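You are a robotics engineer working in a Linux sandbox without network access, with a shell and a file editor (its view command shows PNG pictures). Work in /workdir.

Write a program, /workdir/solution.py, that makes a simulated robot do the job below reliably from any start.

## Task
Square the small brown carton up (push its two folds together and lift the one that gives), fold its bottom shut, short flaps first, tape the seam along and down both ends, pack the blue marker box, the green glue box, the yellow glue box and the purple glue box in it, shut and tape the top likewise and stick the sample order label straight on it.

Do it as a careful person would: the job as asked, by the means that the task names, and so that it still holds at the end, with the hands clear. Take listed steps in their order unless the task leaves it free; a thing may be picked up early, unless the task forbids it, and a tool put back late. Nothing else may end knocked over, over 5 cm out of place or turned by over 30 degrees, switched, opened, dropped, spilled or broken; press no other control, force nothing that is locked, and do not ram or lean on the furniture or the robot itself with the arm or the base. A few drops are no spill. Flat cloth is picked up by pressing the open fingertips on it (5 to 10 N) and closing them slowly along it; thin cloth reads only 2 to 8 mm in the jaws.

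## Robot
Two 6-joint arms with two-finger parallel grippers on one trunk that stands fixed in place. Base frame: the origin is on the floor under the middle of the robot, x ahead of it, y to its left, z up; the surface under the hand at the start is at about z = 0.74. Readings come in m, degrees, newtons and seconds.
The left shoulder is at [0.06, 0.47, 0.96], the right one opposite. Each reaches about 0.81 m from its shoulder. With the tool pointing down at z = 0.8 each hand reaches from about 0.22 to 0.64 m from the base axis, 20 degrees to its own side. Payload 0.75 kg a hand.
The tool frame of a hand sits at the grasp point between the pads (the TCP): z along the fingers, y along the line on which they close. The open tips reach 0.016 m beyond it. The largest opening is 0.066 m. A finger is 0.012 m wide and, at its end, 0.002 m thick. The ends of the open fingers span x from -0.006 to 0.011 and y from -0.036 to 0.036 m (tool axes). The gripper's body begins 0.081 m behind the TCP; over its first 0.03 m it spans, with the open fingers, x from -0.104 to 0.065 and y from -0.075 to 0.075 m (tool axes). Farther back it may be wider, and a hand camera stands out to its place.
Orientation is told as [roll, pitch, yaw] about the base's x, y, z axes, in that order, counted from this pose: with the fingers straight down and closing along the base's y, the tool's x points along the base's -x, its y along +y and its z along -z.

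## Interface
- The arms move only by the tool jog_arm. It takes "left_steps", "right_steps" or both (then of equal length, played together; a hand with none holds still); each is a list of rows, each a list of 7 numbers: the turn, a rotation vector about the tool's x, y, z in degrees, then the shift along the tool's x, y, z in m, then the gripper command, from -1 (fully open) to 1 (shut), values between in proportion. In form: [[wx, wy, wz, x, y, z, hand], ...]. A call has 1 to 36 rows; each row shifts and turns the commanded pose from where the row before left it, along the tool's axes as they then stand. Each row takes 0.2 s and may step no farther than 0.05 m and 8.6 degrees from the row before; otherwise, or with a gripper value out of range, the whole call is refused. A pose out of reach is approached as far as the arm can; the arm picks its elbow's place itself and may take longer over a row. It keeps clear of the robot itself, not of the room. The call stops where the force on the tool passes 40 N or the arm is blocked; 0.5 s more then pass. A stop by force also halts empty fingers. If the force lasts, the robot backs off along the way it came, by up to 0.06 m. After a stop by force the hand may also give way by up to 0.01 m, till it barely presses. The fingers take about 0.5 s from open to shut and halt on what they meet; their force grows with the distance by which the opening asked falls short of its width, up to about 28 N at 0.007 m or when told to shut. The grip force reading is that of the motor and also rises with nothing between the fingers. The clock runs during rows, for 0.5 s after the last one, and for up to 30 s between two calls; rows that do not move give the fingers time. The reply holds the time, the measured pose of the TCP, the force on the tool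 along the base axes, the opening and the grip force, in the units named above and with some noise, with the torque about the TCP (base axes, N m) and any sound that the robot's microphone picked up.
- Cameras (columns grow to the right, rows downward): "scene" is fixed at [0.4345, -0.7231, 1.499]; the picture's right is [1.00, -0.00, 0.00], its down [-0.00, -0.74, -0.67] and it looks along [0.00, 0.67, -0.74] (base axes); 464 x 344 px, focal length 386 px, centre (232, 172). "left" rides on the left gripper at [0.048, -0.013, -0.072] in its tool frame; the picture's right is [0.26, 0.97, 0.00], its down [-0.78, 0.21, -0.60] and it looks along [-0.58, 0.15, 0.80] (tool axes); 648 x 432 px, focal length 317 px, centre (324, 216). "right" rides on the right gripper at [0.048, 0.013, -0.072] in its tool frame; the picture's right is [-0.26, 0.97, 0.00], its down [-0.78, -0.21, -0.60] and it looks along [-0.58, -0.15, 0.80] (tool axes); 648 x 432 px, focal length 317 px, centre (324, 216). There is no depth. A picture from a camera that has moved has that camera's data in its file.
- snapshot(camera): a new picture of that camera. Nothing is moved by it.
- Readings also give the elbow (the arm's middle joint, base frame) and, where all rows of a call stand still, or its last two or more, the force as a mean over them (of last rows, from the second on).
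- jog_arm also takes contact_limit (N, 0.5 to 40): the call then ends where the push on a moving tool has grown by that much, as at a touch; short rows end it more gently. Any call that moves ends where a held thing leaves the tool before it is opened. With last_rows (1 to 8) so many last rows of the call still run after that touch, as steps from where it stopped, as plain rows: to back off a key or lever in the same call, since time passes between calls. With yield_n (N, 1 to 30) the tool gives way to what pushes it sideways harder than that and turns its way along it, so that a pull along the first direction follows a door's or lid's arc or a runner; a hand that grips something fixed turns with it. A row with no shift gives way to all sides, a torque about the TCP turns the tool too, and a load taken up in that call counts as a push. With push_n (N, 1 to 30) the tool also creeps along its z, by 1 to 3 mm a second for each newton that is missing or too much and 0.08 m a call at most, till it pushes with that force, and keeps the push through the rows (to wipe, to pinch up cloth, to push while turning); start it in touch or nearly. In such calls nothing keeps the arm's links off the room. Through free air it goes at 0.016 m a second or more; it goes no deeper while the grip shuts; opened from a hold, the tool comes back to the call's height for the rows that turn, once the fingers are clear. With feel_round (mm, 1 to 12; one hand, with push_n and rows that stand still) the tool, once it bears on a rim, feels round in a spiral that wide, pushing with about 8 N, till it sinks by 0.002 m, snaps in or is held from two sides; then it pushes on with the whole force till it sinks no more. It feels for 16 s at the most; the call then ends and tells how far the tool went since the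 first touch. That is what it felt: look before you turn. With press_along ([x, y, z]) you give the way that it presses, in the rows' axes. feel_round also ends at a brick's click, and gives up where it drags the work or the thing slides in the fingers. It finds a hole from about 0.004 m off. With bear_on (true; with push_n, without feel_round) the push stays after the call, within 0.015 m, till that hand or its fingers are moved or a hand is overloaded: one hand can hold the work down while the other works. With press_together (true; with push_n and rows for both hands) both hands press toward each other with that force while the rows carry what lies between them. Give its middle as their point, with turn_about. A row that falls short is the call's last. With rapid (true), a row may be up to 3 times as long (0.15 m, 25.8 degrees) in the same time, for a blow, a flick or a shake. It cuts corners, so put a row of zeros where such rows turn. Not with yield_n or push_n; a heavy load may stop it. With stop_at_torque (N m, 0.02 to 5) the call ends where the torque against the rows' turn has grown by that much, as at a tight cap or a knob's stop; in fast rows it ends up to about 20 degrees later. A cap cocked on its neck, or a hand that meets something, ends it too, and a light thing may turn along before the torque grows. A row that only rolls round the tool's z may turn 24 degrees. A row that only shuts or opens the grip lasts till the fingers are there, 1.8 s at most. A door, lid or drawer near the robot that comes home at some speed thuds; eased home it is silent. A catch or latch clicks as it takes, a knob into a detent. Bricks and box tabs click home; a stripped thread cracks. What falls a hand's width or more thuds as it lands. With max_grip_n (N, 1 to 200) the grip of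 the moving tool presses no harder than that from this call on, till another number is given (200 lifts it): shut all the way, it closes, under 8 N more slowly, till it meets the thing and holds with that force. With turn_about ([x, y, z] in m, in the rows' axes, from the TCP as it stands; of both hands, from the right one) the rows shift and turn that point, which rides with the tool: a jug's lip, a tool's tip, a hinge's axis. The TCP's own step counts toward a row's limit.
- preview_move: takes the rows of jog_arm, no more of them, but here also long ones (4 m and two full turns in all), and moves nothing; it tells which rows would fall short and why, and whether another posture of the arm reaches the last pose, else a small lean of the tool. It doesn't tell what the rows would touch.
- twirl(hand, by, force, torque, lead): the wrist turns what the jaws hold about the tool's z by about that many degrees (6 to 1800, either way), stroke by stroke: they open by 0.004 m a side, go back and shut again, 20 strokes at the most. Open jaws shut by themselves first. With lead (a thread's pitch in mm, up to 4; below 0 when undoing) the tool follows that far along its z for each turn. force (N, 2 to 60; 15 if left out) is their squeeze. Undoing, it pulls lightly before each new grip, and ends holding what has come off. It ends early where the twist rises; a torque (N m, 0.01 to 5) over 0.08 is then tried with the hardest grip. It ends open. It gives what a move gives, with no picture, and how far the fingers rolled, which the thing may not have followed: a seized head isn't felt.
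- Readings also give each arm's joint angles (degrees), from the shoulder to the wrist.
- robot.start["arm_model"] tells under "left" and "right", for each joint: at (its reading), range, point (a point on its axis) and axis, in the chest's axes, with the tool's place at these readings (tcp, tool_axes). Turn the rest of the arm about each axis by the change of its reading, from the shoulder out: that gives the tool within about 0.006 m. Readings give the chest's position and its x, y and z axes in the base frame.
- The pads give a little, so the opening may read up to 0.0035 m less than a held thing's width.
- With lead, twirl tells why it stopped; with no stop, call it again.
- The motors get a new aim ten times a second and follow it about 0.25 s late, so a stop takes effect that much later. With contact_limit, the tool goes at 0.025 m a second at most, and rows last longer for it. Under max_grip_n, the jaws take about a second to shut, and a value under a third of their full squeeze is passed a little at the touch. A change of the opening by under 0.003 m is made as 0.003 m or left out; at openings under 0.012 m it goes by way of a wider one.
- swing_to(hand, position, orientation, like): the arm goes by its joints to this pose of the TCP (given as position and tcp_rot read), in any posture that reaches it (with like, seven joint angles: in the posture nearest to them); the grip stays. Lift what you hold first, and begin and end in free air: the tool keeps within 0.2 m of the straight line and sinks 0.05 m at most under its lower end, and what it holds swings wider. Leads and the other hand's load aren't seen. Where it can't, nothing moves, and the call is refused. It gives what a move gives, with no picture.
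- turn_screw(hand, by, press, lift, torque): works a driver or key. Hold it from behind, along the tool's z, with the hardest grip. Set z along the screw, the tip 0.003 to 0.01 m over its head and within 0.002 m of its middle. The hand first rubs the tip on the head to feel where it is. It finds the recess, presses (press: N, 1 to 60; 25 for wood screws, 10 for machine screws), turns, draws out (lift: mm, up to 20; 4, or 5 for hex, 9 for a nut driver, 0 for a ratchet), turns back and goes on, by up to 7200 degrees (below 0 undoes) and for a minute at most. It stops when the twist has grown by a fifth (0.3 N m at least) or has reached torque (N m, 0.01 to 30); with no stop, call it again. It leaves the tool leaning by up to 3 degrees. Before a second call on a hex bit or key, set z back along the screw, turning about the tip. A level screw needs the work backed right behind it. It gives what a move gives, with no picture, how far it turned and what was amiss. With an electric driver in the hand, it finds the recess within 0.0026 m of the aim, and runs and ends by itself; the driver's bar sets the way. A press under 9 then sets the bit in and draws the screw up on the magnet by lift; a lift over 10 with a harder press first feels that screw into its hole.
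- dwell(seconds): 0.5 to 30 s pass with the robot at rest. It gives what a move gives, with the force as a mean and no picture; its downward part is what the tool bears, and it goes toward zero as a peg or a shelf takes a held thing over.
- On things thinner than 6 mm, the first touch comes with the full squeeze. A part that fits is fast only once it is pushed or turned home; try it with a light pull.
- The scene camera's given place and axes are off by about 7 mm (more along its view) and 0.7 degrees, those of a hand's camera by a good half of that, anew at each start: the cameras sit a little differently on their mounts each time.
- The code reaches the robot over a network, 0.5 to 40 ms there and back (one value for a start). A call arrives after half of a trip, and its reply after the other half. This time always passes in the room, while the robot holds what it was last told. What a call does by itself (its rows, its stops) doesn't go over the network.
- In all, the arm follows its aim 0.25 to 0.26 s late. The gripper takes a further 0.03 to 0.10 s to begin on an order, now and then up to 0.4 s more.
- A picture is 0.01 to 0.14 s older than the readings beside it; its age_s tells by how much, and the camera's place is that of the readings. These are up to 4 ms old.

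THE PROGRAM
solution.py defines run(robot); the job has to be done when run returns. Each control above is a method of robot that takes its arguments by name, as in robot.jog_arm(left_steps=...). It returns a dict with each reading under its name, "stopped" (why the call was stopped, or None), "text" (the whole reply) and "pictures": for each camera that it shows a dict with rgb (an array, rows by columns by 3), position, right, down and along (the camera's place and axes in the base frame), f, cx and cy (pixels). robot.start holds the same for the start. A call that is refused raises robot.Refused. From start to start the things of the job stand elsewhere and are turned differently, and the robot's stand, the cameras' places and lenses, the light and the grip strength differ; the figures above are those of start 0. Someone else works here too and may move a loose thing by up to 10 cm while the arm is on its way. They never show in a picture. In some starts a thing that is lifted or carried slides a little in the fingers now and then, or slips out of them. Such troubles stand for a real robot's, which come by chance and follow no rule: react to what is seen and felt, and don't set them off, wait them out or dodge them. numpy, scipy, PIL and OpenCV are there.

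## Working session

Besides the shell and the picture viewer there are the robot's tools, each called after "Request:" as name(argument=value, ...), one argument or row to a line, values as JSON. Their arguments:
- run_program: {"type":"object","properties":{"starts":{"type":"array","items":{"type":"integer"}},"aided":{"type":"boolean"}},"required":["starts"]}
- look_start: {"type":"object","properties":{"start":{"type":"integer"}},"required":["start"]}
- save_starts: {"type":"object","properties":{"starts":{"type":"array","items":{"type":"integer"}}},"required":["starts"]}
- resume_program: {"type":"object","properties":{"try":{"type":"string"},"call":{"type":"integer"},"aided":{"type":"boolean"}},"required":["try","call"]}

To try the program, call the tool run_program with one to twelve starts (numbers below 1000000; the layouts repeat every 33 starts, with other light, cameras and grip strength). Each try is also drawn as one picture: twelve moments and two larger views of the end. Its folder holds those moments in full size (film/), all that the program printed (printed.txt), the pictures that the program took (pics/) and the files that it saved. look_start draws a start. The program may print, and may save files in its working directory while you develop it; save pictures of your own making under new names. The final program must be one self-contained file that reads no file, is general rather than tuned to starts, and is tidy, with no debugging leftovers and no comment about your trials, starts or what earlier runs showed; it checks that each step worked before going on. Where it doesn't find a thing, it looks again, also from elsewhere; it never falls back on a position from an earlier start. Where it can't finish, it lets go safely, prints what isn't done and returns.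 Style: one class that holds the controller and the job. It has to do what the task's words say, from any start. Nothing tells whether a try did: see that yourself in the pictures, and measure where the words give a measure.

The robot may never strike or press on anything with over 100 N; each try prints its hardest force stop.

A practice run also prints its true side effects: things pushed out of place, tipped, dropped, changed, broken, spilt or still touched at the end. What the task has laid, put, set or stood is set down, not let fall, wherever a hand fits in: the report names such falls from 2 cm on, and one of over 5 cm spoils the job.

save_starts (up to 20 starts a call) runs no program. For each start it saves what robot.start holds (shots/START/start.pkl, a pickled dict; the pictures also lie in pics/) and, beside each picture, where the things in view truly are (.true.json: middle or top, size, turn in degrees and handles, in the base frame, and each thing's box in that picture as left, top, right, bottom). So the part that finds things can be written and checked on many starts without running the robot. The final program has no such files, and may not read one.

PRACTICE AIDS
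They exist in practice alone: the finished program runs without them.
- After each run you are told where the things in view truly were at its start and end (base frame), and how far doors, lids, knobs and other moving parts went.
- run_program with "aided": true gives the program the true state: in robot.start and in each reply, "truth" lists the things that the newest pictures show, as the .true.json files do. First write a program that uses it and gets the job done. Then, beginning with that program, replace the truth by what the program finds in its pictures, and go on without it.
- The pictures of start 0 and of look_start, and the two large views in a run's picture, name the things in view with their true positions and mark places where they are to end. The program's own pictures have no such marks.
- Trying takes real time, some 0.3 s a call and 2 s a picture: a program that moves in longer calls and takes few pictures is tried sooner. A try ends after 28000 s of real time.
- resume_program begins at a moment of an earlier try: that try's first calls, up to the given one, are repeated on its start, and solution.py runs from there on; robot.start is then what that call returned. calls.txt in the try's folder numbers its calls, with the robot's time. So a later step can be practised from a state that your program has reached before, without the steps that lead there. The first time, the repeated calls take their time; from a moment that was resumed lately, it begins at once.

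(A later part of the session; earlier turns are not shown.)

```bash
cd /workdir && cat src/00_head.py src/05_math.py src/06_solid.py
```

```text
"""Square up a carton, tape its bottom, pack four boxes, tape its top and label it."""
from functools import partial
from itertools import combinations, product
from types import SimpleNamespace

import cv2
import numpy as np
from scipy.optimize import least_squares
from scipy.sparse import csgraph
from scipy.spatial.transform import Rotation

X, Y, Z = np.eye(3)
HANDS = LEFT, RIGHT = 'left', 'right'
SIDE, OTHER = {LEFT: 1., RIGHT: -1.}, {LEFT: RIGHT, RIGHT: LEFT}
TABLE = .74

# The arms. Angles are in degrees, lengths in metres.
SHOULDER = {h: np.array([.06, .47 * SIDE[h], .96]) for h in HANDS}
JOINT_SIGN = {LEFT: np.array([-1., 1, 1, -1, 1, -1]), RIGHT: np.ones(6)}
JOINT_MIN = np.array([-175., -104, 2, -175, -105, -175])
JOINT_MAX = np.array([175., 70, 178, 175, 126, 175])
UPPER_ARM, FOREARM, HAND_LENGTH = np.array([.0595, 0, .3]), .3, .2
TOOL_DOWN = np.diag([-1., 1, -1])
FRICTION = np.array([.19, .98, .40, .16, .20, .20])
SAG = np.array([0, .27, .10, .45, .30, 0])
OPEN, TIP = .066, .016
GIVE = np.array([.29, .15, .13, .7, .45, 3.6])

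# Spheres that fill a hand, in the tool's axes: x, y, z, radius, and the jaw that they ride on.
HAND_SPHERES = np.array([(0, jaw * y, z, r, jaw) for jaw in (-1, 1) for y, z, r in (
    (.001, .011, .005), (.004, -.003, .009), (.008, -.022, .015), (.013, -.052, .024))]
    + [(0, y, -.093, .023, 0) for y in (-.058, -.02, .02, .058)]
    + [(.042, y, -.094, .024, 0) for y in (-.012, .012)]
    + [(x, 0, -.125, .033, 0) for x in (-.045, -.083)] + [(0, 0, z, .037, 0) for z in (-.13, -.17, -.21)])
CUBE = np.array(list(product((-.5, .5), repeat=3)))

# Postures that show the table from many sides, and the spread of each arm's errors.
SURVEY = np.array([[-8., 3, 81, 29, 105, 50], [-35, -27, 154, 85, 57, 115], [-42, -41, 138, 83, 70, 122],
                   [-14, 25, 68, 87, 106, 68], [31, 14, 68, 33, 109, 40], [29, 36, 66, 5, 71, -92],
                   [65, 12, 87, -58, 88, -87], [65, -38, 139, -91, 22, -133], [70, -8, 130, -121, 30, -111],
                   [68, -18, 132, -41, 45, -3], [13, -13, 100, 14, 88, 13]])
SPREAD = np.array([1.5, .7, .7, 4, 2, 3, .003, .003, .003, .4, .4, .01, .004, .004, .004, .4, .4, .4])
REST = np.array([13., -13, 90, 0, 88, 13])

# The things. The carton's length, width and height are those between its creases.
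LENGTH, WIDTH, HEIGHT, BOARD = .24, .17, .101, .0035
LONG_FLAP, SHORT_FLAP = .087, .079
BOXES = {'yellow': (.11, .053, .028), 'purple': (.11, .053, .028), 'green': (.102, .042, .042), 'blue': (.14, .04, .04)}
LABEL, FEEDER, FEEDER_TOP = (.114, .076, .0005), (.12, .118, .075), .816
ROLLER = np.array([.1415, -.0505, 0])
EMPTY = SimpleNamespace(points=np.zeros((1, 3)), width=0, mass=0, tip=TIP * Z)

# Where both hands can work all round the carton. For each box: its place and yaw in the carton, its roll and the tool's tilt.
WORK = np.array([.385, .01, -25])
PACKING = {'yellow': ((.031, -.026, 0), -90, 0, 22), 'purple': ((-.031, -.026, 0), -90, 0, 22),
           'green': ((0, .045, .006), 0, 18, 0), 'blue': ((0, -.004, .036), -90, 0, 22)}

# The figures of the flat carton, and how far the angles of its walls and flaps may be off in each stance.
FLAT = np.array([.45, 0, -90, 2, 0, 0, 0, 0])
LOOSENESS = {'flat': [.01] * 5, 'lying': [10, 3, 3, 3, 3], 'upended': [3, 15, 15, 15, 15], 'upright': [.5, 15, 15, 15, 15]}

# Colours: least and most hue, and least saturation.
COLOURS = {'brown': (15, 44, .2), 'orange': (12, 42, .42), 'yellow': (43, 70, .22), 'green': (120, 180, .17),
           'purple': (250, 330, .14), 'blue': (200, 240, .35), 'table': (180, 225, .13)}
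CELL = .005
GRID = np.stack(np.meshgrid(np.arange(.1, 1.05, CELL), np.arange(-.75, .75, CELL), indexing='ij'), -1)


class Trouble(Exception):
    """A step did not work."""


# ---- Geometry


def sin(a):
    return np.sin(np.radians(a))


def cos(a):
    return np.cos(np.radians(a))


def atan(y, x):
    return np.degrees(np.arctan2(y, x))


def wrap(a, period=360.):
    return (a + period / 2) % period - period / 2


def norm(v):
    return np.sqrt(np.sum(np.square(v), axis=-1))


def unit(v):
    return np.asarray(v, float) / (norm(v)[..., None] + 1e-12)


def spin(axis, a):
    R, i, j = np.zeros(np.shape(a) + (3, 3)), (axis + 1) % 3, (axis + 2) % 3
    R[..., axis, axis], R[..., i, i], R[..., j, i] = 1, cos(a), sin(a)
    R[..., j, j], R[..., i, j] = R[..., i, i], -R[..., j, i]
    return R


rx, ry, rz = (partial(spin, axis) for axis in range(3))


def rot(vector):
    return cv2.Rodrigues(np.radians(vector))[0]


def rotvec(R):
    return np.degrees(cv2.Rodrigues(R)[0].ravel())


def frame(z, x):
    """The axes whose z is given and whose x is as near as can be to the given one."""
    z = unit(z)
    x = unit(np.asarray(x, float) - z * np.dot(x, z))
    return np.column_stack([x, np.cross(z, x), z])


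def pose(p=(0, 0, 0), R=np.eye(3)):
    T = np.zeros(R.shape[:-2] + (4, 4))
    T[..., :3, :3], T[..., :3, 3], T[..., 3, 3] = R, p, 1
    return T


def flat_pose(x, y, yaw, z=TABLE):
    return pose([x, y, z], rz(yaw))


def heading(T):
    return atan(T[1, 0], T[0, 0])


def inverse(T):
    return pose(-T[:3, :3].T @ T[:3, 3], T[:3, :3].T)


def carry(T, points):
    points = np.asarray(points, float)
    return points @ T[..., :3, :3].swapaxes(-1, -2) + (T[..., None, :3, 3] if points.ndim > 1 else T[..., :3, 3])


def shifted(T, step):
    return pose(T[:3, 3] + step, T[:3, :3])


def turned(T, vector, about):
    R = rot(vector)
    return pose(about - R @ about, R) @ T


def blend(A, B, t):
    return pose(A[:3, 3] + t * (B[:3, 3] - A[:3, 3]), A[:3, :3] @ rot(t * rotvec(A[:3, :3].T @ B[:3, :3])))


def apart(A, B):
    return norm(A[:3, 3] - B[:3, 3]), norm(rotvec(A[:3, :3].T @ B[:3, :3]))


def pointing(way, tilt):
    """The tool's axes when it points down, tilted toward a level direction, with the camera underneath."""
    return frame(way * sin(tilt) - Z * cos(tilt), -way * cos(tilt) - Z * sin(tilt))


def tips(p, R):
    """The tool's pose with the ends of its fingers at a point."""
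    return pose(p - R[:, 2] * TIP, R)


def corner(p, R):
    """The tool's pose with the front corners of its fingers at a point."""
    return tips(p + R[:, 0] * .006, R)


# ---- The arms


def arm_model(hand, errors=np.zeros(18)):
    """An arm with errors in the zeros of its joints, in the mount of its shoulder and in that of its camera."""
    return SimpleNamespace(sign=JOINT_SIGN[hand], zero=errors[:6], lens=pose(errors[12:15], rot(errors[15:])),
                           base=pose(SHOULDER[hand] + errors[6:9], rot(errors[9:12])))


def chain(arm, q):
    """The tool's pose, the joints' axes and a point on each of them, for one posture or many."""
    q = np.moveaxis((q + arm.zero) * arm.sign, -1, 0)
    waist = arm.base[:3, :3] @ rz(q[0])
    upper, fore = waist @ ry(q[1]), waist @ ry(q[1] + q[2])
    rolled = fore @ rz(q[3])
    tool = rolled @ ry(q[4]) @ rz(q[5])
    elbow = arm.base[:3, 3] + upper @ UPPER_ARM
    shoulder, wrist = np.broadcast_to(arm.base[:3, 3], elbow.shape), elbow + fore[..., 2] * FOREARM
    axes = np.stack([waist[..., 2], waist[..., 1], waist[..., 1], fore[..., 2], rolled[..., 1], tool[..., 2]], -2)
    return (pose(wrist + tool[..., 2] * HAND_LENGTH, tool), axes * arm.sign[:, None],
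            np.stack([shoulder] * 2 + [elbow] + [wrist] * 3, -2))


def forward(arm, q):
    return chain(arm, q)[0]


def postures(arm, T):
    """Both postures, with the elbow up, for one pose of the tool or many. Those out of reach hold NaN."""
    T = inverse(arm.base) @ T
    x, y, z = np.moveaxis(T[..., :3, 3] - T[..., :3, 2] * HAND_LENGTH, -1, 0)
    upper, offset = norm(UPPER_ARM), atan(UPPER_ARM[0], UPPER_ARM[2])
    c = (x * x + y * y + z * z - upper ** 2 - FOREARM ** 2) / (2 * upper * FOREARM)
    bend = np.degrees(np.arccos(np.where(np.abs(c) < 1, c, np.nan)))
    q1, q3 = atan(y, x), bend + offset
    q2 = atan(np.hypot(x, y), z) - atan(FOREARM * sin(bend), upper + FOREARM * c) - offset
    M = (rz(q1) @ ry(q2 + q3)).swapaxes(-1, -2) @ T[..., :3, :3]
    q = np.stack([q1, q2, q3, atan(M[..., 1, 2], M[..., 0, 2]), atan(norm(M[..., :2, 2]), M[..., 2, 2]),
                  atan(M[..., 2, 1], -M[..., 2, 0])], -1)
    return wrap(np.array([q, q * [1, 1, 1, 1, -1, 1] + [0, 0, 0, 180, 0, 180]]) * arm.sign - arm.zero)


def leeway(q):
    """How many degrees a posture keeps from the joints' ends and from the stretched arm."""
    return np.nan_to_num(np.minimum(np.minimum(q - JOINT_MIN, JOINT_MAX - q).min(-1), (q[..., 2] - 11) / 4), nan=-1)


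def nearest_posture(arm, T, q):
    return min((p for p in postures(arm, T) if leeway(p) > 0), key=lambda p: np.abs(p - q).sum(), default=None)


# ---- Solids


def cuboid(T, size, centre=(0, 0, 0)):
    return carry(T, CUBE * size + centre)


def block(low, high):
    return np.where(CUBE < 0, low, high)


def beads(corners, spacing=.03):
    """Points that fill a cuboid."""
    edges = corners[[4, 2, 1]] - corners[0]
    return corners[0] + np.array(list(product(*(np.linspace(0, 1, int(n) + 2) for n in norm(edges) / spacing)))) @ edges


def distance(points, cuboids):
    """From each point to the nearest of the cuboids."""
    cuboids = np.asarray(cuboids)
    edges = cuboids[:, [4, 2, 1]] - cuboids[:, :1]
    axes, middles = unit(edges), cuboids.mean(1)[:, None]
    out = np.abs(points @ axes.reshape(-1, 3).T - np.sum(axes * middles, -1).ravel()) - norm(edges).ravel() / 2
    return norm(np.maximum(out, 0).reshape(*points.shape[:-1], -1, 3)).min(-1)


def spheres(arm, q, gap=OPEN, held=np.zeros((0, 3))):
    """Centres and radii of spheres that fill what the hand holds, the hand and, as the last eight, the arm."""
    T, _, origins = chain(arm, q)
    shoulder, elbow, wrist = (origins[..., k, None, :] for k in (1, 2, 3))
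    share = np.array([[.0], [.25], [.5], [.72]])
    own = np.vstack([held, HAND_SPHERES[:, :3] + HAND_SPHERES[:, 4:] * gap / 2 * Y])
    return (np.concatenate([carry(T, own), shoulder + share * (elbow - shoulder), elbow + share * (wrist - elbow)], -2),
            np.r_[np.zeros(len(held)), HAND_SPHERES[:, 3], [.045] * 4, [.035] * 4])


def between(a, b):
    """The least distance between two sets of spheres."""
    squares = norm(a[0])[..., None] ** 2 + norm(b[0])[..., None, :] ** 2 - 2 * a[0] @ b[0].swapaxes(-1, -2)
    return (np.sqrt(np.abs(squares)) - a[1][:, None] - b[1]).min((-1, -2))


def disc(T, radius, thickness, centre):
    return [cuboid(T @ pose(centre, rz(a)), (2 * radius, 2 * radius * np.tan(np.pi / 16), thickness))
            for a in np.arange(0, 180, 22.5)]


# ---- The shapes of the things: for each colour, the corners of some cuboids. Their figures begin with x, y and yaw.


def box_shape(colour, size, figures):
    return {colour: [cuboid(flat_pose(*figures), size, size[2] / 2 * Z)]}


def label_shape(figures):
    return {'white': [cuboid(flat_pose(*figures, FEEDER_TOP), LABEL)]}


def gun_pose(figures):
    return flat_pose(*figures, TABLE + .029)


def gun_parts(T):
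    return {'orange': disc(T, .0545, .048, (.039, .0075, 0)),
            'blue': [cuboid(T, (.118, .024, .03), (-.094, -.017, 0))] + disc(T, .037, .001, (.039, .0075, .025))}


def gun_grasp(slant):
    return pose([-.055, -.017, -.003], pointing(-X, -slant))


def gun_shape(figures):
    return gun_parts(gun_pose(figures))


def gun_solids(T):
    return [cuboid(T, (.13, .024, .03), (-.088, -.017, 0)), cuboid(T, (.104, .104, .058), (.039, .0075, 0)),
            cuboid(T @ pose((.117, -.035, 0), rz(-15)), (.074, .04, .058))]


def leaflet_solids(points):
    """The leaflet leans back by 35 degrees behind the work. It is placed by the points that were seen on it."""
    x, y, z = points[(np.abs(points - (.8, 0, .91)) < (.25, .6, .08)).all(1)].T
    if len(x) < 20:
        return [block([.62, -.4, 0], [2, .4, 1.02])]
    foot = x - (z - TABLE) * sin(35) / cos(35)
    line = least_squares(lambda c: c[0] + c[1] * y - foot, [np.median(foot), 0], loss='cauchy', f_scale=.005)
    middle = np.percentile(y[np.abs(line.fun) <= np.median(np.abs(line.fun))], [1, 99]).mean()
    return [cuboid(flat_pose(line.x @ [1, middle], middle, -atan(line.x[1], 1)) @ pose(R=ry(35)), (.03, .5, .34), (.01, 0, .17))]


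def carton_pose(stance, figures):
    """The middle of the carton's tube, with x along its length and z toward the end that is to be shut."""
    x, y, yaw, shear = figures[:4]
    if stance in ('flat', 'lying'):
        return flat_pose(x, y, yaw, TABLE + BOARD + WIDTH / 2 * sin(shear) + .003 * cos(shear) ** 2) @ pose(R=rx(90))
    return flat_pose(x, y, yaw, TABLE + HEIGHT / 2 + (LONG_FLAP if stance == 'upended' else BOARD / 2))


def carton_shape(stance, figures):
    """After the angle between its walls come those of the flaps at -y, +x, +y and -x, counted inward."""
    T, side = carton_pose(stance, figures), WIDTH * rz(figures[3]) @ X
    corners, parts = [a * LENGTH * X + b * side for a, b in ((-.5, -.5), (.5, -.5), (.5, .5), (-.5, .5))], []
    for k, angle in enumerate(figures[4:]):
        a, b = corners[k], corners[(k + 1) % 4]
        wall = T @ pose((a + b) / 2, frame(Z, b - a))
        flap, hinge = (SHORT_FLAP, HEIGHT / 2 - BOARD) if k % 2 else (LONG_FLAP, HEIGHT / 2)
        below = 0 if stance == 'upright' else flap + hinge - HEIGHT / 2
        parts += [cuboid(wall, (norm(b - a) + BOARD, BOARD, HEIGHT + below), (0, -BOARD / 2, -below / 2)),
                  cuboid(wall @ pose((0, -BOARD / 2, hinge), rx(-angle)), (norm(b - a) - BOARD, BOARD, flap), flap / 2 * Z)]
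    return {'brown': parts}
```

```bash
cd /workdir && cat src/07_calibration.py src/08_vision.py src/10_motion.py
```

```text
# ---- Calibration


def features(view):
    grey = cv2.cvtColor(view.rgb, cv2.COLOR_RGB2GRAY)
    points, keys = cv2.SIFT_create(1500, contrastThreshold=.015, enable_precise_upscale=True).detectAndCompute(grey, None)
    if len(points) < 12:
        return np.ones((2, 3)), np.zeros((2, 128))
    rays = np.c_[(np.array([p.pt for p in points]) - view.centre) / view.f, np.ones(len(points))]
    return rays, np.sqrt(keys / keys.sum(1, keepdims=True))


def shared_points(views):
    """Pairs of views, and the rays along which both see the same point."""
    found, pairs, rays = [features(view) for view in views], [], []
    for i, j in combinations(range(len(views)), 2):
        (a, b), (A, B) = (found[i][0], found[j][0]), (views[i].pose, views[j].pose)
        alike = found[i][1] @ found[j][1].T
        best, (second, top) = alike.argmax(1), np.partition(alike, -2)[:, -2:].T
        skew = np.cross(unit(a @ A[:3, :3].T), unit(b[best] @ B[:3, :3].T)) @ unit(A[:3, 3] - B[:3, 3])
        k = np.flatnonzero((alike.argmax(0)[best] == np.arange(len(a))) & (1 - top < .6 * (1 - second))
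                           & (np.abs(skew) < .2) & (norm(a - b[best]) > .02))
        if len(k) >= 12:
            good = cv2.findEssentialMat(a[k, :2], b[best[k], :2], np.eye(3), cv2.USAC_ACCURATE, .999, .003)[1]
            if good is not None and good.sum() >= 10:
                k = k[good.ravel() > 0][:200]
                pairs += [(i, j)] * len(k)
                rays += list(unit(np.stack([a[k], b[best[k]]], 1)))
    return np.array(pairs), np.array(rays)


def camera_pose(view, arm):
    return forward(arm, view.q) @ view.mount @ arm.lens


def calibration(views, pairs, rays):
    """Models of both arms under which the views agree with each other, or None."""
    def arms(x):
        return {h: arm_model(h, errors) for h, errors in zip(HANDS, x.reshape(2, -1) * SPREAD)}

    def misses(x):
        arm = arms(x)
        T = np.array([camera_pose(view, arm[view.hand]) for view in views])[pairs]
        d = np.einsum('nkij,nkj->nki', T[..., :3, :3], rays)
        normals = np.cross(unit(T[:, :1, :3, 3] - T[:, 1:, :3, 3]), d)
        return views[0].f * np.sum(normals[:, 0] * d[:, 1], 1) / norm(normals.reshape(-1, 6))

    if len(pairs) < 500:
        return None
    x, prior = np.zeros(2 * len(SPREAD)), np.eye(2 * len(SPREAD))
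    for scale in np.r_[np.geomspace(30, .5, 12), [.5] * 4]:
        miss = misses(x)
        weight = .5 / np.hypot(scale, miss)
        J = np.array([misses(x + e) - misses(x - e) for e in prior / 1000]).T * 500 * weight[:, None]
        x = x - np.linalg.solve(J.T @ J + prior, J.T @ (miss * weight) + x)
    return arms(x) if np.median(np.abs(miss)) < .6 else None


def triangulated(views, pairs, rays):
    """The points in the room that pairs of views agree on."""
    T = np.array([view.pose for view in views])[pairs]
    d, eyes = np.einsum('nkij,nkj->nki', T[..., :3, :3], rays), T[..., :3, 3]
    across = np.eye(3) - d[..., None] * d[..., None, :]
    points = np.einsum('nij,nkjl,nkl->ni', np.linalg.pinv(across.sum(1)), across, eyes)
    miss = norm(np.einsum('nkij,nkj->nki', across, points[:, None] - eyes)).sum(1)
    return points[(miss < .002) & (norm(np.cross(d[:, 0], d[:, 1])) > .25)]


# ---- Finding shapes in pictures


def white_balance(views):
    pixels = np.vstack([view.rgb[::4, ::4].reshape(-1, 3) for view in views]).astype(float)
    pale = pixels[(pixels.min(1) > 130) & (pixels.max(1) < 245) & (pixels.min(1) > .8 * pixels.max(1))]
    return np.median(pale / pale.mean(1, keepdims=True), axis=0) if len(pale) > 100 else np.ones(3)


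def odds(view, colour):
    """A map that is 1 where the picture has the colour, -1 where it has another and 0 where it is grey."""
    def over(value, least, width):
        return np.clip((value - least) / width + .5, 0, 1)

    if colour not in view.odds:
        rgb = cv2.GaussianBlur((view.rgb / 255 / view.white).astype(np.float32), (0, 0), .6)
        hue, saturation, value = cv2.split(cv2.cvtColor(rgb, cv2.COLOR_RGB2HSV))
        saturation = saturation * value / (value + .03)
        if colour == 'white':
            view.odds[colour] = 2 * over(-saturation, -.14, .06) * over(value, .55, .2) - 1
        else:
            low, high, least = COLOURS[colour]
            has = over(hue, low, 5) * over(-hue, -high, 5) * over(saturation, least, .1)
            if colour == 'blue':
                has = has * over(saturation * (hue - 180) / 60, .245, .06)
            known = np.maximum(over(saturation, .14, .06), over(value, .65, .1) * (colour == 'brown'))
            view.odds[colour] = has - (1 - has) * known
    return view.odds[colour]


def project(view, points):
    """Column, row and depth."""
    p = carry(inverse(view.pose), points)
    depth = np.maximum(p[..., 2:], .015)
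    return np.concatenate([p[..., :2] / depth * view.f + view.centre, depth], -1)


def sample(image, pixels):
    return cv2.remap(image, pixels[..., :2].astype(np.float32), None, cv2.INTER_LINEAR)


def overhead(views, colour, z):
    """The odds of a colour on a level plane, as the views that look down on it have them."""
    points = np.dstack([GRID, np.full(GRID.shape[:2], z)])
    total, weight = 0., .3
    for view in views:
        seen = sample(odds(view, colour), project(view, points)) * np.clip(unit(view.pose[:3, 3] - points)[..., 2], 0, 1) ** 3
        total, weight = total + seen, weight + np.abs(seen)
    return total / weight


def search(views, shape, figures, yaws, allowed):
    """The most likely figures of a shape that may be anywhere on the allowed part of the grid."""
    def score(yaw):
        total = 0
        for colour, parts in shape(np.r_[0, 0, yaw, figures[3:]]).items():
            size = int(np.abs(np.array(parts)[..., :2]).max() / CELL) + 5
            inside = np.zeros((2 * size + 1,) * 2, np.uint8)
            for corners in [np.vstack(parts)] if colour == 'brown' else parts:
                cv2.fillConvexPoly(inside, cv2.convexHull(np.int32(corners[:, 1::-1] / CELL + size + .5)), 1)
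            rim = cv2.dilate(inside, np.ones((7, 7))) - inside
            total = total + cv2.filter2D(maps[colour], -1, inside / inside.sum() - rim / rim.sum())
        return np.where(allowed, total, -9)

    maps = {colour: overhead(views, colour, np.mean(parts, axis=(0, 1))[2]) for colour, parts in shape(figures).items()}
    scores = np.array([score(yaw) for yaw in yaws])
    k, i, j = np.unravel_index(scores.argmax(), scores.shape)
    return np.r_[GRID[i, j], yaws[k], figures[3:]]


def outline(pixels, size):
    """Points on the outline of projected cuboids, as weights on their corners, and its outward normals there."""
    flat, mask, pieces = pixels.reshape(-1, 3)[:, :2], np.zeros(size, np.uint8), []
    for k, corners in enumerate(np.clip(pixels[..., :2], -3e4, 3e4)):
        a = cv2.convexHull(corners.astype(np.float32), returnPoints=False).ravel()
        cv2.fillConvexPoly(mask, np.int32(corners[a] * 16), 255, shift=4)
        pieces.append(np.c_[a, np.roll(a, -1)] + 8 * k)
    a, b = np.vstack(pieces).T
    counts = np.minimum(norm(flat[b] - flat[a]) / 5 + .7, 200).astype(int)
    share = (np.arange(counts.sum()) - np.repeat(np.cumsum(counts) - counts, counts) + .5) / np.repeat(counts, counts)
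    a, b = np.repeat(a, counts), np.repeat(b, counts)
    weights = np.eye(len(flat))[a] * (1 - share[:, None]) + np.eye(len(flat))[b] * share[:, None]
    points, normals = weights @ flat, unit(flat[b] - flat[a])[:, ::-1] * [1, -1]
    keep = ((points > 3) & (points < np.array(size[::-1]) - 4)).all(1)
    keep[keep] = mask[tuple(np.int32(points[keep] + 2 * normals[keep] + .5).T[::-1])] == 0
    return weights[keep], normals[keep]


def fit(views, shape, figures, spread, reach=.03):
    """Figures under which a shape's outline lies on the edges of its colours, the share of it that does, and how much."""
    prior, figures, steps = figures, np.array(figures, float), np.arange(-13, 14)
    for reach in np.r_[np.geomspace(reach, .005, 7), .005, .005]:
        shapes = [shape(figures + e) for e in np.vstack([0 * figures, np.diag(spread) / 100])]
        H, g = np.eye(len(figures)), (prior - figures) / spread
        right = wrong = 0
        for view, colour in product(views, shapes[0]):
            pixels = project(view, np.array([s[colour] for s in shapes]))
            weights, normals = outline(pixels[0], view.rgb.shape[:2])
            if not len(weights):
                continue
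            pixels = weights @ pixels.reshape(len(shapes), -1, 3)
            points, scale = pixels[0, :, :2], 1 / (weights @ (view.f / project(view, np.vstack(shapes[0][colour]))[:, 2]))
            pitch = np.maximum(1, reach / scale / 10)
            profile = sample(odds(view, colour), points[:, None] + (pitch[:, None] * steps)[..., None] * normals[:, None])
            windows = np.lib.stride_tricks.sliding_window_view(profile, 7, axis=1)
            inner, outer = windows[..., :3].mean(-1), -windows[..., 4:].mean(-1)
            best = np.arange(len(points)), (np.minimum(np.minimum(inner, outer), .8) - .02 * np.abs(steps[3:-3])).argmax(1)
            miss = (steps[3:-3][best[1]] + windows[best][:, 2:5].sum(1) / 2) * pitch * scale
            edge, noise = np.minimum(inner, outer)[best] > .4, .0007 + scale
            weight = edge / (noise ** 2 + reach ** 2 / 16 + miss ** 2) / 6
            J = np.sum((pixels[1:, :, :2] - points) * normals, -1) * scale * 100
            H, g = H + J * weight @ J.T, g + J @ (weight * miss)
            on = edge & (np.abs(miss) < .001 + 1.5 * noise)
            right, wrong = right + on.sum(), wrong + np.sum(~on & ((inner[:, 8] < -.5) | (outer[:, 12] < -.5)))
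        figures = figures + np.linalg.solve(H, g) * spread
    return SimpleNamespace(figures=figures, share=right / (right + wrong + 1), count=right,
                           doubt=np.sqrt(np.diag(np.linalg.inv(H))) * spread)


def levelling(views, things):
    """The small motion of the whole picture of the room that puts things, given as shape and figures, on the table."""
    def raised(shape, f):
        return {colour: np.array(parts) + f[3] * Z for colour, parts in shape(f[:3]).items()}

    fits = [fit(views, partial(raised, shape), np.r_[figures, 0], np.array([.05, .05, 20, .01]), .015) for shape, figures in things]
    x, y, _, z = np.array([f.figures for f in fits]).T
    doubt = np.array([.0008 + f.doubt[3] for f in fits])
    height, along, across = np.linalg.lstsq(np.vstack([np.c_[np.ones(len(x)), x - .45, y] / doubt[:, None], np.diag([0, 200, 100])]),
                                            np.r_[z / doubt, 0, 0, 0], rcond=None)[0]
    return turned(pose(-height * Z), np.degrees([-across, along, 0]), np.array([.45, 0, TABLE]))


def table_top(views):
    """A block over that part of the table which holds the things."""
    seen = overhead(views, 'table', TABLE) > .2
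    x, y = GRID[:, 0, 0], GRID[0, :, 1]
    near = x[np.argmax(seen[:, np.abs(y + .02) < .57].mean(1) > .2)]
    across = y[seen[(x > near) & (x < .7)].mean(0) > .25]
    return block([near, across.min(initial=-.5), 0], [.8, across.max(initial=.4), 1])


class Packer:
    """The controller and the job."""

    def __init__(self, robot):
        self.robot = robot
        self.reply = robot.start
        self.heard = ''
        self.random = np.random.default_rng(0)

        # The arms: their models, what they were told, and what they hold and push.
        self.nominal = {h: arm_model(h) for h in HANDS}
        self.arm = dict(self.nominal)
        self.aim = {h: self.read(h) for h in HANDS}
        self.adrift = {h: True for h in HANDS}
        self.goal = {h: self.joints(h) for h in HANDS}
        self.lead = {h: np.zeros(6) for h in HANDS}
        self.trim = {h: np.zeros(6) for h in HANDS}
        self.gap = {h: OPEN for h in HANDS}
        self.push = {h: np.zeros(3) for h in HANDS}
        self.held = {h: None for h in HANDS}

        # Planning: whether the motions are only thought through, the wrists' postures and what may be touched.
        self.rehearsal = False
        self.flip = {}
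        self.touching = ()

        # The room: the figures of the things, and the cuboids that fill them and the furniture.
        self.white, self.mount = {}, {}
        self.stance = 'flat'
        self.place = {}
        self.world = {'table': [block([-1, -2, 0], [2, 2, TABLE])], 'stand': [block([-1, -.65, 0], [.182, .65, .838])],
                      'leaflet': leaflet_solids(np.zeros((0, 3)))}
        self.table = None

    # ---- Readings and motion

    def call(self, name, **arguments):
        if self.rehearsal:
            return None
        reply = getattr(self.robot, name)(**arguments)
        self.heard += ''.join(line for line in reply['text'].splitlines() if line.startswith('heard'))
        if 'left_position' in reply:
            self.reply = reply
        return reply

    def expect(self, good, trouble):
        if not (good or self.rehearsal):
            raise Trouble(trouble)

    def read(self, hand):
        R = Rotation.from_euler('xyz', self.reply[hand + '_tcp_rot'], degrees=True).as_matrix() @ TOOL_DOWN
        return pose(self.reply[hand + '_position'], R)

    def joints(self, hand):
        return np.delete(self.reply[hand + '_joint angles'], 2)

    def target(self, hand):
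        return forward(self.arm[hand], self.goal[hand])

    def tool(self, hand):
        """Where the tool truly is."""
        if self.rehearsal:
            return self.target(hand)
        q = self.joints(hand)
        return forward(self.arm[hand], q) @ inverse(forward(self.nominal[hand], q)) @ self.read(hand)

    def opening(self, hand):
        return self.reply[hand + '_finger_gap']

    def command(self, hand):
        """The pose to ask for so that the arm gets to its goal despite friction, sag and load, and pushes as it should."""
        T, axes, origins = chain(self.arm[hand], self.goal[hand])
        held = self.held[hand] or EMPTY
        own, load, pushing = (np.sum(axes * np.cross(point - origins, force), axis=1) for point, force in (
            (origins[3] + .08 * T[:3, 2], 9.81 * Z), (carry(T, held.points.mean(0)), 9.81 * held.mass * Z),
            (carry(T, held.tip), self.push[hand])))
        q = self.goal[hand] + FRICTION * self.lead[hand] + self.trim[hand]
        return forward(self.nominal[hand], np.clip(q + SAG * own + GIVE * (load + pushing), JOINT_MIN + .1, JOINT_MAX - .1))

    def play(self, paths, hold=1, gaps=None, pushes=None, **options):
        """Follow lists of joint angles, one for each row, while the openings and the pushes go over to new ones."""
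        if self.rehearsal:
            return self.imagine(paths, gaps or {})
        count = max(len(p) for p in paths.values()) + hold
        gaps = {h: (self.gap[h], (gaps or {}).get(h, self.gap[h])) for h in paths}
        pushes = {h: (self.push[h], (pushes or {}).get(h, self.push[h])) for h in paths}
        for first in range(0, count, 36):
            steps = {}
            for hand, path in paths.items():
                rows = steps[hand + '_steps'] = []
                for k in range(first, min(first + 36, count)):
                    q = path[min(k, len(path) - 1)]
                    step, self.goal[hand] = q - self.goal[hand], q
                    share = min(1, (k + 1) / len(path))
                    self.gap[hand], self.push[hand] = (a + share * (b - a) for a, b in (gaps[hand], pushes[hand]))
                    self.lead[hand] = np.clip(self.lead[hand] + step / .06, -1, 1)
                    self.trim[hand] = self.trim[hand] * np.exp(-np.abs(step).max() / 15)
                    aim = self.command(hand)
                    far, turn = apart(self.aim[hand], aim)
                    aim = blend(self.aim[hand], aim, 1 / max(1, far / .0495, turn / 8.5))
                    row, self.aim[hand] = inverse(self.aim[hand]) @ aim, aim
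                    shut = float(np.clip(1 - 2 * self.gap[hand] / OPEN, -1, 1))
                    rows.append([*rotvec(row[:3, :3]).tolist(), *row[:3, 3].tolist(), shut])
            stopped = self.call('jog_arm', **steps, **options)['stopped']
            if stopped:
                for hand in paths:
                    self.adopt(hand)
                raise Trouble(stopped)
        return None

    def adopt(self, hand):
        """After a stop, go on from where the arm has got to."""
        self.goal[hand], self.lead[hand], self.trim[hand] = self.joints(hand), np.zeros(6), np.zeros(6)
        self.push[hand], self.adrift[hand] = np.zeros(3), True
        self.aim[hand] = self.command(hand)

    def move(self, *marks, speed=.12, turn=30., **options):
        """Take the tools along straight lines through marks, each of which has a pose for one hand or both."""
        poses = {h: [self.target(h)] for h in HANDS if any(h in mark for mark in marks)}
        for mark in marks:
            legs = {h: (way[-1], mark.get(h, way[-1])) for h, way in poses.items()}
            seconds = max(max(far / speed, angle / turn) for far, angle in (apart(*leg) for leg in legs.values()))
            rows = int(seconds / .2 - 1e-6) + 1
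            for hand, way in poses.items():
                way += [blend(*legs[hand], (k + 1) / rows) for k in range(rows)]
        paths = {}
        for hand, way in poses.items():
            path = min(postures(self.arm[hand], np.array(way)), key=lambda q: np.abs(q[0] - self.goal[hand]).sum())
            if leeway(path[1:]).min() < 0 or np.abs(np.diff(path, axis=0)).max() > 30:
                raise Trouble(f'the {hand} arm cannot follow its way')
            paths[hand] = path[1:]
        self.play(paths, **options)

    def shift(self, steps, **options):
        self.move({h: shifted(self.target(h), step) for h, step in steps.items()}, **options)

    def sweep(self, ways):
        """Take the arms through lists of joint angles."""
        paths = {}
        for hand, way in ways.items():
            paths[hand], start = [], self.goal[hand]
            for end in way:
                marks = forward(self.arm[hand], np.linspace(start, end, 9))
                far, angle = np.max([apart(a, b) for a, b in zip(marks, marks[1:])], axis=0) * 8
                rows = int(max(far / .04, angle / 7.5, np.abs(end - start).max() / 9) * (1.5 if self.held[hand] else 1)) + 1
                paths[hand] += list(np.linspace(start, end, rows + 1)[1:])
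                start = end
        self.play(paths)

    def settle(self, *hands, tolerance=.0015):
        """In free air, take out what is left between the goal and the arm."""
        for _ in range(3):
            off = [h for h in hands if apart(self.tool(h), self.target(h))[0] > tolerance]
            if not off:
                return
            for hand in off:
                q = nearest_posture(self.arm[hand], self.tool(hand), self.goal[hand])
                error = self.goal[hand] - (self.joints(hand) if q is None or abs(q[4]) < 15 else q)
                wrong = np.abs(error) > tolerance * np.array([45, 45, 60, 100, 100, 200])
                behind = np.sign(error) == np.sign(self.lead[hand])
                self.trim[hand] = self.trim[hand] + wrong * error * np.where(behind, 1, .5)
                self.lead[hand] = np.where(wrong, np.sign(error), self.lead[hand])
            self.play({h: [self.goal[h]] for h in off})

    def anchor(self, hand):
        """In free air, make the robot's commanded pose known again."""
        aim = self.command(hand)
        angles = Rotation.from_matrix(aim[:3, :3] @ TOOL_DOWN).as_euler('xyz', degrees=True)
        like = np.insert(self.goal[hand], 2, 0)
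        self.call('swing_to', hand=hand, position=aim[:3, 3].tolist(), orientation=angles.tolist(), like=like.tolist())
        self.aim[hand], self.adrift[hand] = aim, False

    def grip(self, gaps, force=200):
        self.play({h: [self.goal[h]] for h in gaps}, hold=5, gaps=gaps, max_grip_n=force)

    def press(self, pushes):
        self.play({h: [self.goal[h]] * 4 for h in pushes}, pushes=pushes)
```

```bash
cd /workdir && cat src/20_plan.py src/30_see.py src/40_boxes.py
```

```text
    # ---- Planning

    def body(self, hand, q):
        held = self.held[hand] or EMPTY
        return spheres(self.arm[hand], q, max(self.gap[hand], held.width), held.points)

    def solids(self, skip=()):
        return [solid for name, solids in self.world.items() if name not in skip for solid in solids]

    def clearance(self, hand, q, skip=()):
        """How far the arm stays from itself and from the things in the room."""
        centres, radii = self.body(hand, q)
        own = between((centres[..., :-11, :], radii[:-11]), (centres[..., -8:, :], radii[-8:]))
        return np.minimum((distance(centres, self.solids(skip)) - radii).min(-1), own)

    def spacing(self, q):
        """How far the two arms stay from the distance at which the robot would stop them."""
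        return between(*(self.body(h, q[h]) for h in HANDS)) - .015

    def imagine(self, paths, gaps):
        """Go through a motion in thought, and object if it comes too near to a joint's end or to anything."""
        count = max(len(path) for path in paths.values())
        q = {h: np.array(paths.get(h, [self.goal[h]])) for h in HANDS}
        q = {h: path[np.minimum(np.arange(count), len(path) - 1)] for h, path in q.items()}
        self.gap.update(gaps)
        for hand in paths:
            if leeway(q[hand]).min() < 2.5 or np.abs(q[hand][:, 4]).min() < 10:
                raise Trouble(f'the {hand} arm would come to its limits')
            if self.clearance(hand, q[hand], self.touching).min() < .001:
                raise Trouble(f'the {hand} arm would touch something')
            self.goal[hand] = q[hand][-1]
        if self.spacing(q).min() < 0:
            raise Trouble('the arms would meet')

    def feasible(self, action, *variant):
        """Whether an action gets through its rehearsal."""
        state = vars(self)
        self.__dict__ = {key: value.copy() if isinstance(value, dict) else value for key, value in state.items()}
        self.rehearsal = True
        try:
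            action(*variant)
            return True
        except Trouble:
            return False
        finally:
            self.__dict__ = state

    def perform(self, action, variants=((),), hands=HANDS, touching=()):
        """Do the first feasible variant of an action, with the wrists either way round."""
        before = self.flip, self.touching
        try:
            for variant, flips in product(variants, product((0, 1), repeat=len(hands))):
                self.flip, self.touching = {**before[0], **dict(zip(hands, flips))}, touching
                if self.feasible(action, *variant):
                    return action(*variant)
            raise Trouble('the arms cannot get at it')
        finally:
            self.flip, self.touching = before

    def reach(self, mark):
        """Bring the tools to these poses through free air."""
        ends = {h: postures(self.arm[h], T)[self.flip[h]] for h, T in mark.items()}
        if min(leeway(q) for q in ends.values()) < 0:
            raise Trouble('the place is out of reach')
        self.travel(ends)

    def park(self, *hands):
        self.travel({h: REST for h in hands})

    def route(self, hand, end):
        """Joint angles that lead to a posture past everything and the other arm, or None."""
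        def room(q):
            return np.minimum(self.clearance(hand, q), self.spacing({**self.goal, hand: q}))

        def free(a, b):
            q = np.linspace(a, b, int(np.abs(b - a).max() / 2) + 2)
            return (room(q) > np.minimum(.025, (at_ends + norm(q[:, None] - ends) / 2000).min(1) - .003)).all()

        arm, ends = self.arm[hand], np.array([self.goal[hand], end])
        at_ends = room(ends)
        if free(*ends):
            return [end]
        lifted = [nearest_posture(arm, shifted(T, far * way), q) for q, T in zip(ends, forward(arm, ends))
                  for far in (.04, .08, .14, .2) for way in (Z, -T[:3, 2], unit(Z - X + SIDE[hand] * Y))]
        share = np.clip(self.random.uniform(-.3, 1.3, (400, 1)), 0, 1)
        spread = self.random.normal(size=(400, 6)) * self.random.random((400, 1)) * [35, 25, 25, 40, 30, 40]
        nodes = np.clip(ends[0] + share * (ends[1] - ends[0]) + spread, JOINT_MIN + 4, JOINT_MAX - 4)
        nodes = np.vstack([nodes] + [q for q in lifted if q is not None])
        nodes = np.vstack([ends, nodes[(room(nodes) > .03) & (leeway(nodes) > 3)]])
        cost = norm((nodes[:, None] - nodes) * [1.5, 1.5, 1.2, .7, .7, .5]) ** 1.1 + 15
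        for _ in range(600):
            after = csgraph.dijkstra(cost, indices=1, return_predecessors=True)[1]
            path = [0]
            while path[-1] >= 0:
                path.append(after[path[-1]])
            if path[-2] != 1:
                break
            legs = sorted(zip(path, path[1:-1]), key=min)
            blocked = next(((a, b) for a, b in legs if not free(nodes[a], nodes[b])), None)
            if not blocked:
                return list(nodes[path[1:-1]])
            cost[blocked] = cost[blocked[::-1]] = 0
        return None

    def travel(self, ends):
        """Bring one arm or both to these postures through free air. An arm that is in the way goes to rest first."""
        if self.rehearsal:
            return self.imagine({h: [q] for h, q in ends.items()}, {})
        for _ in range(6):
            todo = [(h, q) for h, q in ends.items() if np.abs(self.goal[h] - q).max() > .01]
            if not todo:
                return None
            aside = [(OTHER[h], REST) for h, _ in todo if np.abs(self.goal[OTHER[h]] - REST).max() > .01]
            ways = ((h, self.route(h, q)) for h, q in todo + aside if self.spacing({**self.goal, h: q}) > -.005)
            hand, way = next((found for found in ways if found[1]), (None, None))
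            if not way:
                break
            self.sweep({hand: way})
            if self.adrift[hand] or np.abs(self.joints(hand) - way[-1]).max() > 15:
                self.anchor(hand)
        raise Trouble('there is no free way for the arms')

    # ---- Seeing

    def shape(self, name):
        if name in BOXES:
            return partial(box_shape, name, BOXES[name])
        return {'carton': partial(carton_shape, self.stance), 'gun': gun_shape, 'label': label_shape}[name]

    def note(self, name, figures):
        """Keep where a thing is, and the room that it takes up."""
        self.place[name] = figures = np.array(figures, float)
        if name == 'gun':
            self.world[name] = gun_solids(gun_pose(figures))
        elif name == 'label':
            self.world['feeder'] = [cuboid(flat_pose(*figures), FEEDER, (.025, 0, FEEDER[2] / 2))]
        if name != 'gun':
            self.world[name], = self.shape(name)(figures).values()

    def picture(self, hand):
        shot = self.call('snapshot', camera=hand)['pictures'][hand]
        told = pose(shot['position'], np.column_stack([shot['right'], shot['down'], shot['along']]))
        self.mount[hand], q = inverse(self.read(hand)) @ told, self.joints(hand)
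        view = SimpleNamespace(hand=hand, q=q, mount=inverse(forward(self.nominal[hand], q)) @ told,
                               rgb=np.ascontiguousarray(shot['rgb']), white=self.white.get(hand), odds={},
                               f=shot['f'], centre=np.array([shot['cx'], shot['cy']]) - .5)
        view.pose = camera_pose(view, self.arm[hand])
        return view

    def vantage(self, hand, point, offset):
        """A free posture in which the camera sees a point, clear of the fingers, from about this offset."""
        for nearer in np.arange(0, 1, .1):
            eye = point + offset + nearer * (SHOULDER[hand] + (.2, -.1 * SIDE[hand], .25) - point - offset)
            camera = pose(eye, frame(point - eye, X) @ rz(np.arange(0, 360, 15)) @ rx(-15))
            q = postures(self.arm[hand], camera @ inverse(self.mount[hand])).reshape(-1, 6)
            q = q[(leeway(q) > 6) & (np.abs(q[:, 4]) > 15)]
            q = q[self.clearance(hand, q) > .04] if len(q) else q
            if len(q):
                return min(q, key=lambda p: np.abs(p - self.goal[hand]).sum() + np.abs(p - REST).sum())
        return REST

    def recognise(self, name, views, within):
        """Find a thing in pictures: where it was last or, failing that, within this distance of there."""
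        figures = self.place.get(name, FLAT if name == 'carton' else np.array([.45, 0, 0]))
        spread = np.r_[.03, .03, 15, LOOSENESS[self.stance]][:len(figures)]
        fits = [fit(views, self.shape(name), figures, spread)] if name in self.place else []
        if within and not (fits and fits[0].share > .85 and fits[0].count > 40):
            floor = np.dstack([GRID, np.full(GRID.shape[:2], TABLE + .01)])
            allowed = (norm(GRID - figures[:2]) < within) & (distance(floor, [self.table]) == 0)
            allowed &= distance(floor, self.solids((name, 'table', 'stand') + ('feeder',) * (name == 'label'))) > .01
            yaws = np.arange(-90, 90, 10) + (figures[2] if name == 'carton' else 0)
            fits.append(fit(views, self.shape(name), search(views, self.shape(name), figures, yaws, allowed), spread))
        best = max(fits, key=lambda f: f.count * f.share ** 2)
        if best.share < .5 or best.count < 25:
            return False
        self.note(name, best.figures)
        return True

    def watch(self, name, hands=HANDS):
        """Look at a thing from the sides, and from elsewhere if it isn't found there."""
        if self.rehearsal:
            return
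        views = []
        for offset, within in ((-.08, .26, .33), .15), ((-.2, .15, .4), .3), ((.05, .3, .4), 2):
            point = np.mean(self.world[name], axis=(0, 1))
            self.travel({h: self.vantage(h, point, np.array(offset) * (1, SIDE[h], 1)) for h in hands})
            views += [self.picture(h) for h in hands]
            if self.recognise(name, views, within):
                return
        raise Trouble(f'the {name} is not to be seen')

    def confirm(self, name, *hands):
        """With the hands over a thing, see that it is still there."""
        if not self.rehearsal:
            before = self.place[name]
            seen = self.recognise(name, [self.picture(h) for h in hands], 0)
            change = self.place[name] - before
            self.expect(seen and norm(change[:2]) < .012 and abs(change[2]) < 6, f'the {name} is not where it was')

    def survey(self):
        """Tour the table with both cameras, work out the arms' errors from what they see, and find the things."""
        tour = SURVEY + self.random.normal(0, 2, SURVEY.shape) * bool(self.white)
        self.travel({h: tour[0] for h in HANDS})
        views = []
        for q in tour:
            self.sweep({h: [q] for h in HANDS})
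            views += [self.picture(h) for h in HANDS]
        self.white = {h: white_balance([view for view in views if view.hand == h]) for h in HANDS}
        pairs, rays = shared_points(views)
        arms = calibration(views, pairs, rays)
        self.expect(arms, 'the pictures do not fit together')
        self.arm, self.place = arms, {}
        self.world = {name: self.world[name] for name in ('table', 'stand')}
        for view in views:
            view.white, view.pose = self.white[view.hand], camera_pose(view, arms[view.hand])
        self.world['leaflet'] = leaflet_solids(triangulated(views, pairs, rays))
        self.table = table_top(views)
        for name in 'carton', 'gun', 'label', *BOXES:
            self.expect(self.recognise(name, views, 2), f'the {name} is not to be seen')
        motion = levelling(views, [(self.shape(name), self.place[name]) for name in ('gun', *BOXES)])
        for hand in HANDS:
            arms[hand].base = motion @ arms[hand].base
        for view in views:
            view.pose = motion @ view.pose
        for name in self.place:
            self.recognise(name, views, 0)
        self.world['beside'] = [block([0, self.table[:, 1].max() + .03, 0], [2, 2, .8])]

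    # ---- The boxes

    def pick(self, name, hand, turn, tilt, back=0.):
        """Take a box across its width, with the tool tilted along it."""
        def at(z):
            way = rz(self.place[name][2] + turn) @ X
            return {hand: pose(np.r_[self.place[name][:2], TABLE + size[2] - .004 + z] - back * way, pointing(way, tilt))}

        size, self.gap[hand] = BOXES[name], OPEN
        self.park(OTHER[hand])
        self.reach(at(.1))
        self.confirm(name, hand)
        self.move(at(.045))
        self.settle(hand)
        self.move(at(0), speed=.08)
        self.grip({hand: 0}, force=10)
        self.expect(abs(self.opening(hand) - size[1]) < .006, f'the {name} box is not in the fingers')
        box = inverse(self.tool(hand)) @ flat_pose(*self.place[name][:2], self.place[name][2] + turn)
        self.held[hand] = SimpleNamespace(name=name, pose=box, points=beads(cuboid(box, size, (size[2] / 2 + .004) * Z)),
                                          width=size[1], mass=.08, tip=TIP * Z)
        del self.world[name]
        self.move(at(.07))

    def put(self, hand, figures):
        """Set the box in a hand down on the table."""
        box = self.held[hand]
        low = flat_pose(*figures, TABLE + .001) @ inverse(box.pose)
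        self.reach({hand: shifted(low, .07 * Z)})
        self.move({hand: low}, speed=.08)
        self.grip({hand: OPEN})
        self.held[hand] = None
        self.shift({hand: .08 * Z})
        self.note(box.name, figures)

    def fetch(self, name):
        """Take a box in the way that suits its place in the carton."""
        self.perform(partial(self.pick, name, LEFT), product((0, 180), PACKING[name][3:]), [LEFT], [name])

    def put_aside(self, name, zones):
        """Move a box out of the zones, to a place from which it can be packed."""
        def free(figures):
            points = beads(box_shape(name, BOXES[name], figures)[name][0], .02)
            return (distance(points, zones).min() > .01 and distance(points, self.solids([name, 'table'])).min() > .028
                    and distance(points, [self.table]).max() == 0)

        def land(hand, *figures):
            self.put(hand, figures)
            if self.rehearsal:
                self.perform(partial(self.fetch, name), hands=())

        def carry_off(hand, *grasp):
            self.pick(name, hand, *grasp)
            self.perform(partial(land, hand), spots, [hand])

        spots = sorted(product(np.arange(.24, .62, .02), np.arange(.2, .6, .02), (-90, -45, 0, 45, 90, 180)),
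                       key=lambda f: np.hypot(f[0] - .3, f[1] - .55) + (f[2] % 90) / 1000)
        spots = list(filter(free, spots))
        grasps = sorted(product([LEFT], (0, 180, -15, 15, 165, 195, -25, 25, 155, 205), (10, 25, 35, 45, 52), (0, .025)),
                        key=lambda g: 2 * abs(wrap(g[1], 180)) + g[2] + 500 * g[3])
        self.perform(carry_off, grasps, [LEFT], [name])

    def make_room(self):
        """Clear the boxes out of the carton's way, and bring it to where it can be squared up."""
        def workable(figures):
            self.world = {name: solids for name, solids in self.world.items() if name not in BOXES}
            self.drag(figures)
            self.square()
            self.upend()

        here = self.place['carton'][:3]
        places = sorted(product(np.arange(.4, .5, .02), np.arange(-.13, .1, .02), range(-110, -69, 10)),
                        key=lambda f: norm((f - np.array([.44, -.06, -90])) * [1, 1, .003]))
        goal = next((np.array(f) for f in [here] + places if self.feasible(workable, np.array(f))), None)
        self.expect(goal is not None, 'there is no room to square the carton up')
        zones = [cuboid(flat_pose(*f), (.42, .285, .1)) for f in np.linspace(here, goal, 5)]
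        zones += [cuboid(flat_pose(*goal), (.2, .13, .1), -.26 * X), cuboid(flat_pose(*goal), (.32, .5, .1), (-.085, -.1, 0)),
                  cuboid(flat_pose(*WORK), (.14, .3, .1), .14 * Y), *disc(flat_pose(*WORK), .175, .1, (0, 0, 0))]
        for name in sorted(BOXES, key=lambda name: -self.place[name][1]):
            if distance(beads(self.world[name][0], .02), zones).min() < .002:
                self.put_aside(name, zones)
        self.zones = zones
        self.drag(goal)

    def pack(self, name):
        """Set a box into its place in the carton."""
        def lower(lean, turn):
            def at(z, aside=0., more=0):
                box = floor @ pose((0, aside, z), ry(-lean - more) @ rx(roll)) @ pose(-height * Z, rz(yaw + turn))
                return {LEFT: box @ inverse(self.held[LEFT].pose)}

            height = BOXES[name][2] - .004
            floor = flat_pose(*self.place['carton'][:3], TABLE + .005 + height) @ pose(middle)
            off, up = -.03 if roll else .025, TABLE + 0 - floor[2, 3]
            way = [at(up + .26, off, 12), at(up + .19, off, 6), at(up + .13, off / 2), at(.03)]
            self.reach(way[0])
            self.move(*way[1:], speed=.1)
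            self.move(at(0), speed=.03)
            self.grip({LEFT: min(OPEN, self.held[LEFT].width + .008)})
            self.held[LEFT] = None
            self.move(*way[::-1])

        middle, yaw, roll = PACKING[name][:3]
        if not self.feasible(self.fetch, name):
            self.put_aside(name, self.zones)
        self.fetch(name)
        self.perform(lower, product((0, 3, 6, 9), (0, 180) if roll else (0,)), [LEFT], ['carton'])
        del self.place[name]
```

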